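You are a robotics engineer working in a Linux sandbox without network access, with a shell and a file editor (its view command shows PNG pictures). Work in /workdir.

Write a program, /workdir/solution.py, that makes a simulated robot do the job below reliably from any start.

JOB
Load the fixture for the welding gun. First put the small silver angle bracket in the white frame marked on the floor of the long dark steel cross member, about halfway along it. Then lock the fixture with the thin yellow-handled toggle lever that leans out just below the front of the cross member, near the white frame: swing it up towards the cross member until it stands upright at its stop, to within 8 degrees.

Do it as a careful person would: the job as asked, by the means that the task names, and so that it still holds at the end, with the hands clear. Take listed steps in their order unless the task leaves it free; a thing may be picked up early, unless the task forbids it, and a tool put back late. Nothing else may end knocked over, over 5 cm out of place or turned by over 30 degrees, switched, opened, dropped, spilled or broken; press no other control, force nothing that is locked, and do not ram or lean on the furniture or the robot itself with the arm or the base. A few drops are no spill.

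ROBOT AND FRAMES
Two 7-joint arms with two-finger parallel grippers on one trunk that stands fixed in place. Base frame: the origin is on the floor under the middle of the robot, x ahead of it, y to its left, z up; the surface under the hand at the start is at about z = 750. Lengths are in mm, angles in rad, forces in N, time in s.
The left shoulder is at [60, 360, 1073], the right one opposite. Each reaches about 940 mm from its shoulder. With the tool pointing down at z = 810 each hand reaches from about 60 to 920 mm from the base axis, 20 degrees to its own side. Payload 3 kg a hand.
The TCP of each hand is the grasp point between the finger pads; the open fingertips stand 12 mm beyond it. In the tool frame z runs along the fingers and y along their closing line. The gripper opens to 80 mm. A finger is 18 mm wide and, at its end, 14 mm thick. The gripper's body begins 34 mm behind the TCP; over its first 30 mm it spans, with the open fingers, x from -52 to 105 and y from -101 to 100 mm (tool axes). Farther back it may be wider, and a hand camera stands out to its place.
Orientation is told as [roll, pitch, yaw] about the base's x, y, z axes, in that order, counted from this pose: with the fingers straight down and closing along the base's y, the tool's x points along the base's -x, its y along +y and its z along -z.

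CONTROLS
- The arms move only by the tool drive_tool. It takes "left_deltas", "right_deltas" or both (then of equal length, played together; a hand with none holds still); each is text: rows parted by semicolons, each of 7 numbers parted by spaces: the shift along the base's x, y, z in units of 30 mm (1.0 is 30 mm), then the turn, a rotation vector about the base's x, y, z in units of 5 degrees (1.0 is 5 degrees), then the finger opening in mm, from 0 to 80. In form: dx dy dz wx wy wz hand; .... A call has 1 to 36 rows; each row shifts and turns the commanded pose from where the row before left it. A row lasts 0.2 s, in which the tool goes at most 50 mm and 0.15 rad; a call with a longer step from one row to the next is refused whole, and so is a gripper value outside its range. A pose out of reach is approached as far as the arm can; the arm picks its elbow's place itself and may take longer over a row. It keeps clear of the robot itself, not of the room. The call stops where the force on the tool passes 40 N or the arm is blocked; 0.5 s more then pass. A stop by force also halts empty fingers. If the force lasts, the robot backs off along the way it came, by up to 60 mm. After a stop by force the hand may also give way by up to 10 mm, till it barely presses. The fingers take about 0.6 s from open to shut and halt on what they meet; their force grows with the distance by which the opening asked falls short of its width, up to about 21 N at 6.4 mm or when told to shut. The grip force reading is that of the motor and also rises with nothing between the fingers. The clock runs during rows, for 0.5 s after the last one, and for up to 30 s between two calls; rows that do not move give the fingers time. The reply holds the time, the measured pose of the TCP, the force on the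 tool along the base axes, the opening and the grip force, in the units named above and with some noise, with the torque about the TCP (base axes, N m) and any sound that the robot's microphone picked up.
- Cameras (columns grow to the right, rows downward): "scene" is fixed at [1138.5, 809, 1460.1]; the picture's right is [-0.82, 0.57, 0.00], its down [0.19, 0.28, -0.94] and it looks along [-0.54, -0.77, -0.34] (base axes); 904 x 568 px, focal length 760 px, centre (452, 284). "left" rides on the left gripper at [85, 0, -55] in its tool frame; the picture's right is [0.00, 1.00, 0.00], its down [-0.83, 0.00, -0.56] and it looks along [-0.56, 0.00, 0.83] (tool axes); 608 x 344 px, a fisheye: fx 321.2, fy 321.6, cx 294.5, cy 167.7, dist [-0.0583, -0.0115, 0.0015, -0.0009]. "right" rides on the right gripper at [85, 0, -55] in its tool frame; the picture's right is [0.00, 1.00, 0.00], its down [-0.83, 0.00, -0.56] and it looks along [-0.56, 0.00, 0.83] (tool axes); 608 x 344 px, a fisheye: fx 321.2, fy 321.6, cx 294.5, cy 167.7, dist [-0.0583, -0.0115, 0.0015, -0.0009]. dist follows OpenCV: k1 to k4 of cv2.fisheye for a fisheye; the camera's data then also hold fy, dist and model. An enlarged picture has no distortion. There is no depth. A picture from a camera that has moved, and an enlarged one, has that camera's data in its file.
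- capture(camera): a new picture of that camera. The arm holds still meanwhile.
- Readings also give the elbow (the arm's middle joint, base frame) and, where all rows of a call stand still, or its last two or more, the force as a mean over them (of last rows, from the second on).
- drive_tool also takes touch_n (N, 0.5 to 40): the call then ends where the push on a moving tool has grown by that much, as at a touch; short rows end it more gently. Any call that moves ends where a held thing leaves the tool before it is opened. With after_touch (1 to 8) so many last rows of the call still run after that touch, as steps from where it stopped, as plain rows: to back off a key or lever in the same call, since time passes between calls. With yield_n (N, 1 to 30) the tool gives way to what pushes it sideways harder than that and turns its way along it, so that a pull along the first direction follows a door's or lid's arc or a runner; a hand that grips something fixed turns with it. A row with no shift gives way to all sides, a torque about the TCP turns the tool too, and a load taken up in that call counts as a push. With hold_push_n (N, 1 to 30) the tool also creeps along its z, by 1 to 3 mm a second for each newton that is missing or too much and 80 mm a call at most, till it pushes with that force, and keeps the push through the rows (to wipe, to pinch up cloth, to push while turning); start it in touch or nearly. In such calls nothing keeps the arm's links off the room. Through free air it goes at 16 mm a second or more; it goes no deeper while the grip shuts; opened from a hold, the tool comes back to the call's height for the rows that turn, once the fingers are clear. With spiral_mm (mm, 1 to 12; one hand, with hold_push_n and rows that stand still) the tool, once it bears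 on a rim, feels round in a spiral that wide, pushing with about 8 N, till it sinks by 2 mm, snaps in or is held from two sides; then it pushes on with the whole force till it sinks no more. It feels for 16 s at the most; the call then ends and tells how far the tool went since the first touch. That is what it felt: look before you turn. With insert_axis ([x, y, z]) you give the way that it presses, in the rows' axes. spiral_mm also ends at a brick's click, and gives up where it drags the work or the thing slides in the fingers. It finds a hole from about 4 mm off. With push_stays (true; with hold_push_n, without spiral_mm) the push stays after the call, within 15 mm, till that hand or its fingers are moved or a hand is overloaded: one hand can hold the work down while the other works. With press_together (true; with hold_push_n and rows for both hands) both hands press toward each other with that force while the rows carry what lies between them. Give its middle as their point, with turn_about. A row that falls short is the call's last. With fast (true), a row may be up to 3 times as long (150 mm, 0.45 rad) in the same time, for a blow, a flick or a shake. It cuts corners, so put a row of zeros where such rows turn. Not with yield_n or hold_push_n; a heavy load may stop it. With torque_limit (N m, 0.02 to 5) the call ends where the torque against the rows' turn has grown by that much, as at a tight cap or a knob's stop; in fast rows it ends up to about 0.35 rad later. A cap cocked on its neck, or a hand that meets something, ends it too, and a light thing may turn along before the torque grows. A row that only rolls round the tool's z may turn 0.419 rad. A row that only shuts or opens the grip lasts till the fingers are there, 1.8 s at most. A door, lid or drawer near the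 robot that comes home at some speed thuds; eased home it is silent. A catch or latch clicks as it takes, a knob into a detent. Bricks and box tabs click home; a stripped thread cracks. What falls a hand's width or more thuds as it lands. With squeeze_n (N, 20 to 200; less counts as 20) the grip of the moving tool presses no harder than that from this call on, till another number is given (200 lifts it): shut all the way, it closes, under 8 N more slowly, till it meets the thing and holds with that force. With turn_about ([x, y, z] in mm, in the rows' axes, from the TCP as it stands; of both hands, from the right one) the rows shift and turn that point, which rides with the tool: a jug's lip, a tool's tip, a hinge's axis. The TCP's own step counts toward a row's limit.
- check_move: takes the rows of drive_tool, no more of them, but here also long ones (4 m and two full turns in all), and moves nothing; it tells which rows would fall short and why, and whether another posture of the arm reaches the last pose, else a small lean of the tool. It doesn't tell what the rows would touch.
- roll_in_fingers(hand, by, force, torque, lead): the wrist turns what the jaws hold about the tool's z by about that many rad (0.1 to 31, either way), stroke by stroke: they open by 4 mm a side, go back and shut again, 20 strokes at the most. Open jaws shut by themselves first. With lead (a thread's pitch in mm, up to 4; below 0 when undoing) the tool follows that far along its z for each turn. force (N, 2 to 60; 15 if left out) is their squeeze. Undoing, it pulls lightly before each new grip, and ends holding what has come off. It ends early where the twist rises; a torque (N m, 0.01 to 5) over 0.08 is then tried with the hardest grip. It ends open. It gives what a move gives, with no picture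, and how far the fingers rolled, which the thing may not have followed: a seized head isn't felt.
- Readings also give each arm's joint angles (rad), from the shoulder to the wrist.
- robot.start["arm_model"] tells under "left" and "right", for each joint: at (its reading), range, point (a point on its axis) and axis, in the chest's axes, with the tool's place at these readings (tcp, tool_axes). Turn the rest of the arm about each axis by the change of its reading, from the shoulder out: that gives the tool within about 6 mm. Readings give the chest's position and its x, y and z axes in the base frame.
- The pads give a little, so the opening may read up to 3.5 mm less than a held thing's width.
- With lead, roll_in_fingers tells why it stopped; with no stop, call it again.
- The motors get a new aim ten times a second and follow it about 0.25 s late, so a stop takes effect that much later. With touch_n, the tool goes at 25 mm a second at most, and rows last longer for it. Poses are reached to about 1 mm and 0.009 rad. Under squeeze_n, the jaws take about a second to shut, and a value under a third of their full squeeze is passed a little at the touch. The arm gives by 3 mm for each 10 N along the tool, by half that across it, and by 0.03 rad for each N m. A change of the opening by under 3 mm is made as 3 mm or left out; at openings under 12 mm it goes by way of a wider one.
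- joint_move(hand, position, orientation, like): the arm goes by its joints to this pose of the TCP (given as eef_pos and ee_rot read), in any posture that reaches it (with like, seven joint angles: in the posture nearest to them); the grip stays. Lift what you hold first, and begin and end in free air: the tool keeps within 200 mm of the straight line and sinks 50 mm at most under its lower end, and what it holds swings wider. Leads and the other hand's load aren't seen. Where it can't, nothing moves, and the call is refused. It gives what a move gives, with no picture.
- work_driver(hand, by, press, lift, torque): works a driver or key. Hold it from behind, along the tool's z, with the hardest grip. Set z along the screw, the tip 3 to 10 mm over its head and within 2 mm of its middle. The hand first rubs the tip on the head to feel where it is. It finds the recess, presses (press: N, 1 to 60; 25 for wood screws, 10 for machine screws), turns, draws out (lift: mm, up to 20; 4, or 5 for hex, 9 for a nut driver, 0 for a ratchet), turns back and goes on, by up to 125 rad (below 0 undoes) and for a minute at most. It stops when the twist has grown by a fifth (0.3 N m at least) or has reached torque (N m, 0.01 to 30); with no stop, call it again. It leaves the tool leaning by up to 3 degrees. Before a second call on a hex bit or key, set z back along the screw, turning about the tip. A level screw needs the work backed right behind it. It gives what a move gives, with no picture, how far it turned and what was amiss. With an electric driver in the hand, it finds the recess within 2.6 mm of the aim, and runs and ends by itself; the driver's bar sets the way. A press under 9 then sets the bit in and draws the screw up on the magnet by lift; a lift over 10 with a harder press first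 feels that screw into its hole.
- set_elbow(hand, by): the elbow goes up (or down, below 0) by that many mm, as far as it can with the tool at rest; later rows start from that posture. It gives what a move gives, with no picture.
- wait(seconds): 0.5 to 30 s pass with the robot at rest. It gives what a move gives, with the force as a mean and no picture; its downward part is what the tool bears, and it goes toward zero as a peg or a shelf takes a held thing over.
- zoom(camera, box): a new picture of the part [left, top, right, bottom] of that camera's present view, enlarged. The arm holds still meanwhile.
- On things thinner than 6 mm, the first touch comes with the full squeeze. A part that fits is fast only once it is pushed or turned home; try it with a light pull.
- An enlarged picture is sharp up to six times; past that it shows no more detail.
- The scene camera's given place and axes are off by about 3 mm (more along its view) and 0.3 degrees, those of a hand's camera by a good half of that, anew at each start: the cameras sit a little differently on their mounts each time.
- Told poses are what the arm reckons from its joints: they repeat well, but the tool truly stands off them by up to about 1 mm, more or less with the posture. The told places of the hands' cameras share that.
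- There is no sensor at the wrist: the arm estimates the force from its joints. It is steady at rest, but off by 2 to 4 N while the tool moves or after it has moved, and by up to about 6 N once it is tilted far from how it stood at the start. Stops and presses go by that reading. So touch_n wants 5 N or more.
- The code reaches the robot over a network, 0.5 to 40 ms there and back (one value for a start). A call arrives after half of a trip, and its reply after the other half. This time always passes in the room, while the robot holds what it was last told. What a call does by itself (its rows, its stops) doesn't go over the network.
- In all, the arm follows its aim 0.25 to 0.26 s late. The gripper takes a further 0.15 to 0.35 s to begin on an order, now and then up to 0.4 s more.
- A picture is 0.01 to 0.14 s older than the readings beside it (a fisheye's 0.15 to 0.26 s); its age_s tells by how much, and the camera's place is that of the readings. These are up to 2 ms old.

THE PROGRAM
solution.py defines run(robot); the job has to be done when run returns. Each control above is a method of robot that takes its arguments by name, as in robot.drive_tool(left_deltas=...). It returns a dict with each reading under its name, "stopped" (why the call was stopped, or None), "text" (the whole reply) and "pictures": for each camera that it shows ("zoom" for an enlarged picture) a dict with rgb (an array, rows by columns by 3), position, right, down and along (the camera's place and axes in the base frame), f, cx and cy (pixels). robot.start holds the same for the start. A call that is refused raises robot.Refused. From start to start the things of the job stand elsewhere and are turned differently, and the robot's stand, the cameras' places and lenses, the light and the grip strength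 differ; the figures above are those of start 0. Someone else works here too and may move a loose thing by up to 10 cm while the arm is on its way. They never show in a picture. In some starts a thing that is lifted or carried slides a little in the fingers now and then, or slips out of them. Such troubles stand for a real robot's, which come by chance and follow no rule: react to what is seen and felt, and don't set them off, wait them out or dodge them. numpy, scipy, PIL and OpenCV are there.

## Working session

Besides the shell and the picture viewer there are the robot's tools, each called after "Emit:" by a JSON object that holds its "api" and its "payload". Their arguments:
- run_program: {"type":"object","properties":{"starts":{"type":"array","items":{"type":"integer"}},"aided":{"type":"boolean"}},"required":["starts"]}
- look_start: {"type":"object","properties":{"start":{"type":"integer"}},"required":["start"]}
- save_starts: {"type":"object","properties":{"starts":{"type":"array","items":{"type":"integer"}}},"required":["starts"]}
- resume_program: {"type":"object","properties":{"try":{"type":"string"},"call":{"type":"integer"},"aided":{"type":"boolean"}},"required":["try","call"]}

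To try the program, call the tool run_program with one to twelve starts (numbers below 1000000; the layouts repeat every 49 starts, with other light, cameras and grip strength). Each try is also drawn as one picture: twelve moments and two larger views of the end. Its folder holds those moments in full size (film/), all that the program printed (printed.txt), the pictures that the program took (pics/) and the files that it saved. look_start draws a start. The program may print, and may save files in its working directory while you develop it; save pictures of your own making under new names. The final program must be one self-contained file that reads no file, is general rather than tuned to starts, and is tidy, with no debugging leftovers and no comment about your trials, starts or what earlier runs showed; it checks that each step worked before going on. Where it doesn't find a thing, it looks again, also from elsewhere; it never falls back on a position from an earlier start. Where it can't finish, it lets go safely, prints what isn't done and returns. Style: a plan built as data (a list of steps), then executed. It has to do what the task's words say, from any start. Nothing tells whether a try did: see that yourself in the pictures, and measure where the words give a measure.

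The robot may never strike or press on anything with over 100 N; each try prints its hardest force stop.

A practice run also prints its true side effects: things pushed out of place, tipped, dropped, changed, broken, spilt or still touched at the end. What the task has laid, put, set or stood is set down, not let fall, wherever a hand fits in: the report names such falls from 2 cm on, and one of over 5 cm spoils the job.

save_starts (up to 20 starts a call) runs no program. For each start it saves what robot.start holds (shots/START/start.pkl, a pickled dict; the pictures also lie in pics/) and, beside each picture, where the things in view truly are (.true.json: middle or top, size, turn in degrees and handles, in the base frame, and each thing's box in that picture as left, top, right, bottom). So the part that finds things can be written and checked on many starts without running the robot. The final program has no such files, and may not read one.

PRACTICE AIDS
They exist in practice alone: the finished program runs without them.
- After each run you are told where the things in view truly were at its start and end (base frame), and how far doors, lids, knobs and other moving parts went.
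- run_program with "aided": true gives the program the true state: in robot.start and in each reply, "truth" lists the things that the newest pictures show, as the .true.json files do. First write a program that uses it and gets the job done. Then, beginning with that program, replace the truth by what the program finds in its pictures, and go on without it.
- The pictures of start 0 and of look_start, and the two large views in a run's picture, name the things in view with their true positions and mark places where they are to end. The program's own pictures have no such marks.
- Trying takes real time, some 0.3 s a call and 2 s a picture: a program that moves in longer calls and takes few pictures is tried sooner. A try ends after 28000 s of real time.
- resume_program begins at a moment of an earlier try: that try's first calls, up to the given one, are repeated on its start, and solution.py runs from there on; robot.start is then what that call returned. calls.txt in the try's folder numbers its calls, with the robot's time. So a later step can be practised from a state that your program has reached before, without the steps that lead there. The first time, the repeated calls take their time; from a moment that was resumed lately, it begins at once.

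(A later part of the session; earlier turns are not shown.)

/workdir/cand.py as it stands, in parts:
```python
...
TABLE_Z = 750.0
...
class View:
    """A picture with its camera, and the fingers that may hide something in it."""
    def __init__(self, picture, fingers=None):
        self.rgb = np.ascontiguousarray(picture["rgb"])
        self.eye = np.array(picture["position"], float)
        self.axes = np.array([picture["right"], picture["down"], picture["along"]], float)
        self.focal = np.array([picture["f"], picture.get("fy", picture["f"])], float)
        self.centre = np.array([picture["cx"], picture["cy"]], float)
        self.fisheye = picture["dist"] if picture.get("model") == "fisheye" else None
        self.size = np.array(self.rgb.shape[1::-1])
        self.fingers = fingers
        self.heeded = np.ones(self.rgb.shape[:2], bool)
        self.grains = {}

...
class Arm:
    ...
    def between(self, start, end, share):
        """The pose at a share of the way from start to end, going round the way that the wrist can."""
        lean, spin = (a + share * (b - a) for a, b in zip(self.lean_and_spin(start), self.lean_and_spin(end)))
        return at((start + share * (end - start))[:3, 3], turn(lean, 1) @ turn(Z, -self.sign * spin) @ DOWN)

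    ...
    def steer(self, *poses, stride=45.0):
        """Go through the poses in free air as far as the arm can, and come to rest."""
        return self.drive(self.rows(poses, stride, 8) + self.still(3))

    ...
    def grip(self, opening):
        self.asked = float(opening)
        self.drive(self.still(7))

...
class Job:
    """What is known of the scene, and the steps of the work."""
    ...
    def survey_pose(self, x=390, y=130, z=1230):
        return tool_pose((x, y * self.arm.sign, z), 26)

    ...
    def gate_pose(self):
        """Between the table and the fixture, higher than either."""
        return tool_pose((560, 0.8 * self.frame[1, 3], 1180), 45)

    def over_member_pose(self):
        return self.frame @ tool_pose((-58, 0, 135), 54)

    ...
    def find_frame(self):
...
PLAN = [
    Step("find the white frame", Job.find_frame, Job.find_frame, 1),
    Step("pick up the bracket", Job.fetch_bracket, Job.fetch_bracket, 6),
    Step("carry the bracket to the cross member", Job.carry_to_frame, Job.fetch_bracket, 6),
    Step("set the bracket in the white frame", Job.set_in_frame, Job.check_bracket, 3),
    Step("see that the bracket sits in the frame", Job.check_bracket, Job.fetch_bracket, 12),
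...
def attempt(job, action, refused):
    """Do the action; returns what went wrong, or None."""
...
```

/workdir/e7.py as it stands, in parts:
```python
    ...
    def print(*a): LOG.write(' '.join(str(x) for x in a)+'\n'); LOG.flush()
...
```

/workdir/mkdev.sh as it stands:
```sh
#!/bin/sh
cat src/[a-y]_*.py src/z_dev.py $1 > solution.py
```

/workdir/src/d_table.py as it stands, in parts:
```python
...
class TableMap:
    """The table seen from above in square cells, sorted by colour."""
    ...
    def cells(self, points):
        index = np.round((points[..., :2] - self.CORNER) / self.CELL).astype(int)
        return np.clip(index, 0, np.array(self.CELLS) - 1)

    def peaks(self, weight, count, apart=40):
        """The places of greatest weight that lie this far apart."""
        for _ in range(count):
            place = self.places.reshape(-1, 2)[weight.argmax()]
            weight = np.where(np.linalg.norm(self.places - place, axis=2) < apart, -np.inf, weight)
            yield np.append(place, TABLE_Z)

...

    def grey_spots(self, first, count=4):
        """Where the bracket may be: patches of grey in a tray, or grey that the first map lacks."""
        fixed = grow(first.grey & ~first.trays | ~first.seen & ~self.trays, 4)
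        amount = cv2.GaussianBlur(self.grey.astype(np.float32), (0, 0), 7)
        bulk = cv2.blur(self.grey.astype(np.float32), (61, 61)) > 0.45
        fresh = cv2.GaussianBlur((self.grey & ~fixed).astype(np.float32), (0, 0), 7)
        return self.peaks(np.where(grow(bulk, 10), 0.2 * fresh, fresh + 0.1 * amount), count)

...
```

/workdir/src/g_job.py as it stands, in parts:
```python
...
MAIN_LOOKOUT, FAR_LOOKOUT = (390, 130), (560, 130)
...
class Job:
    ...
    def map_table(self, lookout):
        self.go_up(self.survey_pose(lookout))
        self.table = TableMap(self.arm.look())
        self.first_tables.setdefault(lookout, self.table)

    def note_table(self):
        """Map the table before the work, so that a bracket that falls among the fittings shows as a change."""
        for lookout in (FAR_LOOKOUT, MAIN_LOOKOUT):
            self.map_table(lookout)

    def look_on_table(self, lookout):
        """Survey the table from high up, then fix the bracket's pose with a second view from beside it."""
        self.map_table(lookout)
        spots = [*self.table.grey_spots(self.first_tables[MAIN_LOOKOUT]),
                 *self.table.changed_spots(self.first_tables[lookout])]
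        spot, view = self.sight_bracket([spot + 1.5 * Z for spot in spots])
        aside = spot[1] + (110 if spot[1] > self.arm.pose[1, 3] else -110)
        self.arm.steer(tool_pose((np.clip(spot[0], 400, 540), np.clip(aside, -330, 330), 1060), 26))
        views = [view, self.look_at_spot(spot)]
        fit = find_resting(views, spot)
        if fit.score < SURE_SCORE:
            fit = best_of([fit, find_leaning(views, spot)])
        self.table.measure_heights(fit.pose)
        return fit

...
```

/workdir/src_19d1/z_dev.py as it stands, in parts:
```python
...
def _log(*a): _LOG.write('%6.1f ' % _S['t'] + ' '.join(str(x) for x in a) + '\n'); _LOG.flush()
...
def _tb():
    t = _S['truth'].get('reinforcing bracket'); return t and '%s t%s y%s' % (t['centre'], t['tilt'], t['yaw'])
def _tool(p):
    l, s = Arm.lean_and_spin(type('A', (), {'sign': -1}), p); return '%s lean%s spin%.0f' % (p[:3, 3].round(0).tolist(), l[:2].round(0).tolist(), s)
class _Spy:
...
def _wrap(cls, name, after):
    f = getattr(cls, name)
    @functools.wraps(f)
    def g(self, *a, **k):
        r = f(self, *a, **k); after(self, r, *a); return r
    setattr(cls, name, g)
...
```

```bash
cd /workdir && python - <<'EOF'
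p='src/g_job.py'; s=open(p).read()
old=s[s.index("    def note_table(self):"):s.index("    def look_on_table(self, lookout):")]
new='''    def note_table(self):
        """Map the fixture's foot beforehand, so that a bracket that falls among its fittings shows as a change."""
        self.map_table(FAR_LOOKOUT)

'''
s=s.replace(old,new)
open(p,'w').write(s)
p='src/d_table.py'; s=open(p).read()
old=s[s.index("    def peaks(self"):s.index("    def grey_spots(")]
new='''    def peaks(self, weight, count, apart, least=-np.inf):
        """The places of greatest weight that lie this far apart."""
        for _ in range(count):
            if weight.max() > least:
                place = self.places.reshape(-1, 2)[weight.argmax()]
                weight = np.where(np.linalg.norm(self.places - place, axis=2) < apart, -np.inf, weight)
                yield np.append(place, TABLE_Z)

    def changed_spots(self, earlier, count=3):
        """Where this map differs most from an earlier one that was made from the same place."""
        change = cv2.GaussianBlur(np.sqrt(self.colours) - np.sqrt(earlier.colours), (0, 0), 1.5)
        amount = np.linalg.norm(change, axis=2) * (self.seen & earlier.seen)
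        return self.peaks(cv2.GaussianBlur(amount, (0, 0), 7), count, 60, least=0)

'''
s=s.replace(old,new)
s=s.replace("fresh + 0.1 * amount), count)","fresh + 0.1 * amount), count, 40)")
open(p,'w').write(s)
EOF
cat src/[a-y]_*.py > cand.py
cat > m7.py <<'EOF'
import json, glob
from PIL import Image
exec(open('cand.py').read())
def load(f):
    j = json.load(open(f[:-3] + 'json')); j['rgb'] = np.array(Image.open(f).convert('RGB')); return View(j)
def show(a, b):
    A, B = TableMap(load(a)), TableMap(load(b))
    change = cv2.GaussianBlur(np.sqrt(B.colours) - np.sqrt(A.colours), (0, 0), 1.5)
    w = cv2.GaussianBlur(np.linalg.norm(change, axis=2) * (A.seen & B.seen), (0, 0), 7)
    print(a[-28:], b[-12:], 'median %.2f' % np.median(w[A.seen]), [(s[:2].tolist(), round(float(w[tuple(B.cells(s))]), 2)) for s in B.changed_spots(A, 4)])
for run in ('056_start5510', '056_start5153', '054_start4159', '056_start5204'):
    fs = [f for f in sorted(glob.glob(f'runs/{run}/pics/*_left.png'))[1:]]
    pos = [np.array(json.load(open(f[:-3] + 'json'))['position']) for f in fs]
    n = 0
    for i, f in enumerate(fs):
        j = next(k for k in range(len(fs)) if np.linalg.norm(pos[k] - pos[i]) < 10)
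        if j < i and n < 6: show(fs[j], f); n += 1
EOF
python m7.py
```

```text
_start5510/pics/017_left.png 055_left.png median 0.85 [([278.0, 158.0], 3.85), ([444.0, -558.0], 1.65), ([338.0, -476.0], 1.47), ([246.0, -550.0], 1.26)]
_start5510/pics/017_left.png 112_left.png median 0.83 [([272.0, 152.0], 6.02), ([140.0, 438.0], 2.26), ([164.0, -188.0], 1.7), ([634.0, 240.0], 1.4)]
_start5510/pics/017_left.png 186_left.png median 0.31 [([274.0, 152.0], 5.61), ([172.0, -182.0], 1.11), ([438.0, -486.0], 1.06), ([170.0, 428.0], 1.01)]
_start5510/pics/127_left.png 197_left.png median 0.63 [([422.0, -460.0], 1.55), ([186.0, 280.0], 1.2), ([236.0, -376.0], 1.16), ([194.0, -448.0], 1.12)]
_start5510/pics/151_left.png 220_left.png median 0.57 [([402.0, -474.0], 1.3), ([220.0, -548.0], 1.29), ([492.0, 352.0], 1.26), ([212.0, -640.0], 1.16)]
_start5510/pics/166_left.png 233_left.png median 0.17 [([394.0, -452.0], 1.02), ([410.0, -510.0], 0.79), ([250.0, -184.0], 0.78), ([666.0, 202.0], 0.75)]
_start5153/pics/017_left.png 052_left.png median 0.10 [([254.0, 106.0], 6.88), ([172.0, 434.0], 2.44), ([140.0, -192.0], 1.49), ([184.0, -150.0], 1.13)]
_start5153/pics/017_left.png 088_left.png median 0.25 [([498.0, 164.0], 6.19), ([234.0, 100.0], 5.29), ([164.0, 428.0], 2.23), ([140.0, -190.0], 2.03)]
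_start5153/pics/017_left.png 118_left.png median 0.19 [([454.0, 166.0], 6.68), ([234.0, 100.0], 5.33), ([140.0, 434.0], 1.49), ([196.0, 412.0], 1.0)]
_start5153/pics/017_left.png 150_left.png median 0.92 [([472.0, 168.0], 7.84), ([234.0, 100.0], 5.05), ([334.0, -540.0], 1.64), ([294.0, 98.0], 1.58)]
_start5153/pics/017_left.png 182_left.png median 0.61 [([472.0, 166.0], 5.91), ([232.0, 102.0], 5.72), ([140.0, 460.0], 2.1), ([140.0, -166.0], 1.81)]
_start5153/pics/017_left.png 214_left.png median 0.13 [([510.0, 162.0], 5.92), ([234.0, 100.0], 5.43), ([172.0, 438.0], 3.02), ([140.0, -192.0], 1.82)]
_start4159/pics/017_left.png 054_left.png median 0.20 [([506.0, 140.0], 5.51), ([322.0, -94.0], 3.66), ([334.0, -588.0], 1.11), ([202.0, -608.0], 0.7)]
_start4159/pics/017_left.png 089_left.png median 0.29 [([510.0, 142.0], 5.78), ([322.0, -94.0], 3.49), ([172.0, 412.0], 1.13), ([374.0, -64.0], 0.7)]
_start4159/pics/017_left.png 122_left.png median 0.16 [([490.0, 140.0], 5.54), ([322.0, -94.0], 3.53), ([200.0, 400.0], 1.26), ([194.0, -154.0], 1.23)]
_start4159/pics/017_left.png 152_left.png median 0.33 [([468.0, 138.0], 5.73), ([322.0, -94.0], 3.72), ([202.0, 400.0], 1.28), ([188.0, -148.0], 1.23)]
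_start4159/pics/017_left.png 183_left.png median 0.14 [([466.0, 138.0], 6.05), ([322.0, -94.0], 3.54), ([428.0, -558.0], 0.99), ([334.0, -588.0], 0.85)]
_start4159/pics/017_left.png 214_left.png median 0.73 [([472.0, 136.0], 5.03), ([320.0, -94.0], 3.96), ([424.0, -556.0], 1.65), ([140.0, 422.0], 1.44)]
_start5204/pics/017_left.png 052_left.png median 0.23 [([344.0, 188.0], 5.86), ([204.0, -154.0], 1.36), ([208.0, 418.0], 1.18), ([330.0, -640.0], 1.14)]
_start5204/pics/017_left.png 094_left.png median 0.12 [([320.0, 194.0], 6.19), ([640.0, 202.0], 4.52), ([140.0, -194.0], 0.92), ([184.0, -152.0], 0.9)]
_start5204/pics/017_left.png 118_left.png median 0.09 [([574.0, 192.0], 6.24), ([320.0, 194.0], 6.23), ([206.0, -150.0], 0.8), ([200.0, -566.0], 0.72)]
_start5204/pics/017_left.png 151_left.png median 0.13 [([320.0, 194.0], 6.3), ([450.0, 166.0], 5.98), ([140.0, -194.0], 1.65), ([190.0, -160.0], 1.43)]
```

```bash
cd /workdir && python - <<'EOF'
p='src/d_table.py'; s=open(p).read()
old=s[s.index("    def changed_spots(self"):s.index("    def grey_spots(")]
new='''    def changed_spots(self, earlier, count=4):
        """Where this map differs most from an earlier one that was made from the same place."""
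        both = self.seen & earlier.seen
        gain = np.median(earlier.colours[both], 0) / np.median(self.colours[both], 0)
        change = cv2.GaussianBlur(np.sqrt(gain * self.colours) - np.sqrt(earlier.colours), (0, 0), 1.5)
        return self.peaks(cv2.GaussianBlur(np.linalg.norm(change, axis=2) * both, (0, 0), 7), count, 60, least=0.8)

'''
s=s.replace(old,new)
open(p,'w').write(s)
s=open('m7.py').read()
s=s.replace("change = cv2.GaussianBlur(np.sqrt(B.colours)","both = A.seen & B.seen; change = cv2.GaussianBlur(np.sqrt(B.colours * np.median(A.colours[both], 0) / np.median(B.colours[both], 0))")
open('m7.py','w').write(s)
EOF
cat src/[a-y]_*.py > cand.py; python m7.py | cut -c20-200
cat > p15.py <<'EOF'

def run(robot):
    robot = _Spy(robot)
    try: _stress(robot)
    except Exception: _log(traceback.format_exc()); raise
_wrap(Job, 'drag', lambda j, r, w, t, e, *o: r and _log('   dragged', _tool(t), '->', _tool(e), 'now', _tool(j.arm.pose)))
_cs = TableMap.changed_spots
def _changed(self, earlier):
    r = list(_cs(self, earlier)); _log('   changed', [s[:2].tolist() for s in r], '| true', _tb()); return r
TableMap.changed_spots = _changed
_wrap(Job, 'sight_bracket', lambda j, r, spots: _log('   sighted', r[0][:2], 'of', [s[:2].tolist() for s in spots]))
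def _where(job):
    _S['truth'].pop('reinforcing bracket', None); job.arm.robot.capture(camera=job.arm.side); return _tb()
def _plan(job, robot, first, last):
    actions = [s.action for s in PLAN]; index = actions.index(first); troubles = []
    while index <= actions.index(last):
        step = PLAN[index]; t = attempt(job, step.action, robot.Refused)
        if t is None: index += 1; continue
        troubles.append('slip' if isinstance(t, Mishap) else str(t)[-28:]); attempt(job, Job.put_aside, robot.Refused)
        if len([t for t in troubles if t != 'slip']) > 2 or 'not found' in troubles[-1] or len(troubles) > 12: return False, troubles
        index = actions.index(step.back_to)
    return True, troubles
def _stress(robot):
    job = Job(robot); rng = np.random.default_rng(int(abs(robot.start['left_eef_pos'][0] * 10)) + SEED)
    job.find_frame(); job.note_table(); arm = job.arm
    ok, tr = _plan(job, robot, Job.fetch_bracket, Job.fetch_bracket)
    for cycle in range(N):
        if not ok: return
        arm.steer(job.gate_pose())
        u = rng.uniform(*RANGE); here = arm.between(job.gate_pose(), job.over_member_pose(), u)
        arm.steer(here); arm.grip(72); job.grip = None
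        job.bracket = arm.pose @ job.held; job.failed_picks.clear(); t0 = _S['t']
        attempt(job, Job.put_aside, robot.Refused); arm.steer(job.survey_pose(FAR_LOOKOUT)); land = _where(job)
        _log('## dropped at', here[:3, 3].round(), 'landed', land)
        ok, tr = _plan(job, robot, Job.fetch_bracket, Job.fetch_bracket)
        _log('##', cycle, 'ok' if ok else 'FAILED', '%.0fs' % (_S['t'] - t0), tr, _tb())
SEED, N, RANGE = 1, 3, (0.18, 0.42)
EOF
./mkdev.sh p15.py
```

```text
_left.png 055_left.png median 0.16 [([280.0, 158.0], 3.35), ([440.0, -552.0], 1.23), ([414.0, -428.0], 0.94), ([410.0, -488.0], 0.87)]
_left.png 112_left.png median 0.15 [([274.0, 152.0], 5.46), ([144.0, 438.0], 1.47), ([174.0, -160.0], 1.09)]
_left.png 186_left.png median 0.17 [([274.0, 152.0], 5.46), ([434.0, -490.0], 1.1), ([174.0, -180.0], 0.93)]
_left.png 197_left.png median 0.15 [([414.0, -422.0], 1.39), ([422.0, -482.0], 0.95)]
_left.png 220_left.png median 0.17 [([406.0, -474.0], 1.11), ([140.0, -58.0], 0.89)]
_left.png 233_left.png median 0.18 [([394.0, -452.0], 1.03)]
_left.png 052_left.png median 0.10 [([254.0, 106.0], 6.88), ([172.0, 434.0], 2.44), ([140.0, -192.0], 1.49), ([184.0, -150.0], 1.13)]
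_left.png 088_left.png median 0.15 [([498.0, 164.0], 5.84), ([234.0, 102.0], 5.37), ([170.0, 438.0], 2.09), ([140.0, -190.0], 1.87)]
_left.png 118_left.png median 0.12 [([454.0, 166.0], 6.41), ([234.0, 100.0], 5.4), ([140.0, 458.0], 1.39), ([188.0, 422.0], 1.25)]
_left.png 150_left.png median 0.14 [([472.0, 168.0], 6.48), ([234.0, 102.0], 5.36), ([334.0, -640.0], 1.09), ([330.0, -536.0], 0.84)]
_left.png 182_left.png median 0.13 [([472.0, 166.0], 6.67), ([234.0, 100.0], 5.4), ([176.0, 432.0], 1.65), ([140.0, -192.0], 1.52)]
_left.png 214_left.png median 0.13 [([510.0, 162.0], 6.01), ([234.0, 100.0], 5.38), ([170.0, 438.0], 3.03), ([140.0, -192.0], 1.88)]
_left.png 054_left.png median 0.07 [([508.0, 140.0], 5.76), ([322.0, -94.0], 3.59), ([334.0, -586.0], 1.03)]
_left.png 089_left.png median 0.08 [([510.0, 142.0], 5.49), ([322.0, -94.0], 3.56), ([174.0, 424.0], 0.96)]
_left.png 122_left.png median 0.08 [([488.0, 140.0], 5.39), ([322.0, -94.0], 3.57), ([194.0, -152.0], 1.15), ([200.0, 400.0], 1.15)]
_left.png 152_left.png median 0.10 [([468.0, 138.0], 6.16), ([322.0, -94.0], 3.58), ([200.0, 400.0], 1.38), ([194.0, -150.0], 1.18)]
_left.png 183_left.png median 0.07 [([466.0, 138.0], 5.92), ([322.0, -94.0], 3.55), ([428.0, -556.0], 1.03), ([334.0, -586.0], 0.85)]
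_left.png 214_left.png median 0.08 [([472.0, 136.0], 5.85), ([322.0, -94.0], 3.63), ([426.0, -556.0], 1.27), ([434.0, -616.0], 0.95)]
_left.png 052_left.png median 0.09 [([344.0, 186.0], 6.08), ([292.0, 216.0], 1.25), ([202.0, -152.0], 1.22), ([332.0, -640.0], 1.11)]
_left.png 094_left.png median 0.11 [([320.0, 194.0], 6.22), ([640.0, 202.0], 4.51), ([140.0, -194.0], 0.93), ([186.0, -154.0], 0.88)]
_left.png 118_left.png median 0.09 [([574.0, 192.0], 6.24), ([320.0, 194.0], 6.23)]
_left.png 151_left.png median 0.09 [([320.0, 194.0], 6.23), ([450.0, 166.0], 6.12), ([140.0, -192.0], 1.56), ([188.0, -156.0], 1.39)]
```

Emit:
{"api": "run_program", "payload": {"starts": [0,5000,5357,4583], "aided": true}}

```text
start 0: the program ran to its end; ended at 322 s after 125 calls; force stops 0; side effects: bracket was dropped, not set down; reinforcing bracket was let fall 38 cm into its place; picture: runs/059_start0/film.png
truly, at the start (base frame, mm): reinforcing bracket middle [320.0, -85.0, 775.0], turned -90.0 degrees; white frame in the cross member top [970.0, 220.0, 1043.0], turned -90.0 degrees; yellow toggle lever middle [779.0, 116.0, 992.0], turned to 60.0 degrees (shut 0.0, open 60.0)
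truly, at the end (base frame, mm): reinforcing bracket middle [671.0, 196.0, 774.0], turned -74.0 degrees; white frame in the cross member top [970.0, 220.0, 1043.0], turned -90.0 degrees; yellow toggle lever middle [779.0, 116.0, 992.0], turned to 60.0 degrees (shut 0.0, open 60.0)
truly, parts that move: yellow toggle lever turns from 0 (shut) to 60 (open) degrees: 60 at the start, 60 to 60 on the way, 60 at the end; green weld button slides from 0 (shut) to 4 (open) mm: -0 at the start, -0 to -0 on the way, -0 at the end; white jaw button slides from 0 (shut) to 4 (open) mm: -0 at the start, -0 to -0 on the way, -0 at the end; inner left clamp arm turns from -3 (shut) to 100 (open) degrees: -0.4 at the start, -0.4 to -0.4 on the way, -0.4 at the end; clamp switch turns from 0 (shut) to 60 (open) degrees: 0 at the start, 0 to 0 on the way, 0 at the end; blue reset button slides from 0 (shut) to 4 (open) mm: -0 at the start, -0 to -0 on the way, -0 at the end; weld switch turns from 0 (shut) to 60 (open) degrees: 0 at the start, 0 to 0 on the way, 0 at the end; zero count button slides from 0 (shut) to 4 (open) mm: -0 at the start, -0 to -0 on the way, -0 at the end

start 5000: the program ran to its end; ended at 467 s after 219 calls; force stops 0; side effects: bracket was dropped, not set down; reinforcing bracket was let fall 39 cm into its place; picture: runs/059_start5000/film.png
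truly, at the start (base frame, mm): reinforcing bracket middle [320.0, -26.0, 775.0], turned -90.0 degrees; white frame in the cross member top [970.0, 220.0, 1043.0], turned -90.0 degrees; yellow toggle lever middle [779.0, 116.0, 992.0], turned to 60.0 degrees (shut 0.0, open 60.0)
truly, at the end (base frame, mm): reinforcing bracket middle [669.0, 212.0, 772.0], turned -101.0 degrees; white frame in the cross member top [970.0, 220.0, 1043.0], turned -90.0 degrees; yellow toggle lever middle [779.0, 116.0, 992.0], turned to 60.0 degrees (shut 0.0, open 60.0)
truly, parts that move: yellow toggle lever turns from 0 (shut) to 60 (open) degrees: 60 at the start, 60 to 60 on the way, 60 at the end; inner left clamp arm turns from -3 (shut) to 100 (open) degrees: -0.4 at the start, -0.4 to -0.4 on the way, -0.4 at the end; clamp switch turns from 0 (shut) to 60 (open) degrees: 0 at the start, 0 to 0 on the way, 0 at the end; blue reset button slides from 0 (shut) to 4 (open) mm: -0 at the start, -0 to -0 on the way, -0 at the end; weld switch turns from 0 (shut) to 60 (open) degrees: 0 at the start, 0 to 0 on the way, 0 at the end; zero count button slides from 0 (shut) to 4 (open) mm: -0 at the start, -0 to -0 on the way, -0 at the end; program dial turns from 0 (shut) to 90 (open) degrees: 0 at the start, 0 to 0 on the way, 0 at the end; red stop button slides from 0 (shut) to 8 (open) mm: 0 at the start, 0 to 0 on the way, 0 at the end

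start 5357: the program ran to its end; ended at 773 s after 335 calls; force stops 0; side effects: bracket is still touched; bracket was dropped, not set down; picture: runs/059_start5357/film.png
truly, at the start (base frame, mm): reinforcing bracket middle [320.0, 43.0, 775.0], turned -90.0 degrees; white frame in the cross member top [970.0, 270.0, 1043.0], turned -90.0 degrees; yellow toggle lever middle [779.0, 166.0, 992.0], turned to 60.0 degrees (shut 0.0, open 60.0)
truly, at the end (base frame, mm): reinforcing bracket middle [451.0, 212.0, 1163.0], turned -90.0 degrees; yellow toggle lever middle [779.0, 166.0, 992.0], turned to 60.0 degrees (shut 0.0, open 60.0); worn electrode cap middle [530.0, 115.0, 761.0], turned -90.0 degrees
truly, parts that move: yellow toggle lever turns from 0 (shut) to 60 (open) degrees: 60 at the start, 60 to 60 on the way, 60 at the end; green weld button slides from 0 (shut) to 4 (open) mm: -0 at the start, -0 to -0 on the way, -0 at the end; white jaw button slides from 0 (shut) to 4 (open) mm: -0 at the start, -0 to -0 on the way, -0 at the end; clamp switch turns from 0 (shut) to 60 (open) degrees: 0 at the start, 0 to 0 on the way, 0 at the end; blue reset button slides from 0 (shut) to 4 (open) mm: -0 at the start, -0 to -0 on the way, -0 at the end; weld switch turns from 0 (shut) to 60 (open) degrees: 0 at the start, 0 to 0 on the way, 0 at the end; program dial turns from 0 (shut) to 90 (open) degrees: 0 at the start, 0 to 0 on the way, 0 at the end; zero count button slides from 0 (shut) to 4 (open) mm: -0 at the start, -0 to -0 on the way, -0 at the end

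start 4583: the program ran to its end; ended at 715 s after 403 calls; force stops 0; side effects: bracket is still touched; bracket was dropped, not set down; picture: runs/059_start4583/film.png
truly, at the start (base frame, mm): reinforcing bracket middle [320.0, 299.0, 775.0], turned -90.0 degrees; white frame in the cross member top [970.0, 320.0, 1043.0], turned -90.0 degrees; yellow toggle lever middle [779.0, 216.0, 992.0], turned to 60.0 degrees (shut 0.0, open 60.0)
truly, at the end (base frame, mm): reinforcing bracket middle [458.0, 263.0, 1169.0], turned -90.0 degrees; yellow toggle lever middle [779.0, 216.0, 992.0], turned to 60.0 degrees (shut 0.0, open 60.0); worn electrode cap middle [530.0, 165.0, 761.0], turned -90.0 degrees
truly, parts that move: yellow toggle lever turns from 0 (shut) to 60 (open) degrees: 60 at the start, 60 to 60 on the way, 60 at the end; green weld button slides from 0 (shut) to 4 (open) mm: -0 at the start, -0 to -0 on the way, -0 at the end
```

```bash
cd /workdir; ls; ls runs | tail -12; wc -l src/*.py; for d in runs/059_*; do echo "=== $d"; ls $d; done
```

```text
cand.py
dv.py
e1.py
e2.py
e3.py
e4.py
e5.py
e6.py
e7.py
final_19d1.py
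final_2a85.py
final_35fa.py
kin.py
last.sh
lib.py
m1.py
m2.py
m3.py
m4.py
m5.py
m6.py
m7.py
mk.sh
mkdev.sh
p1.py
p10.py
p11.py
p12.py
p13.py
p14.py
p15.py
p2.py
p3.py
p4.py
p5.py
p6.py
p7.py
p8.py
p9.py
pics
runs
sheet.py
shots
solution.py
src
src_19d1
src_2a85
src_35fa
start0
t1.py
t10.py
t11.py
t12.py
t13.py
t14.py
t15.py
t16.py
t17.py
t18.py
t19.py
t2.py
t20.py
t21.py
t22.py
t23.py
t24.py
t25.py
t26.py
t27.py
t3.py
t4.py
t5.py
t6.py
t7.py
t8.py
t9.py
tab.py
v
x1.py
056_start5357
056_start5408
056_start5459
056_start5510
056_start5561
057_start4159
057_start5153
058_start5510
059_start0
059_start4583
059_start5000
059_start5357
  107 src/a_core.py
   53 src/b_models.py
  149 src/c_vision.py
  140 src/d_table.py
  133 src/e_arm.py
   57 src/f_grips.py
  609 src/g_job.py
   67 src/z_dev.py
 1315 total
=== runs/059_start0
calls.txt
film
film.png
log.txt
pics
printed.txt
solution.py
=== runs/059_start4583
calls.txt
film
film.png
log.txt
pics
printed.txt
solution.py
=== runs/059_start5000
calls.txt
film
film.png
log.txt
pics
printed.txt
solution.py
=== runs/059_start5357
calls.txt
film
film.png
log.txt
pics
printed.txt
solution.py
```

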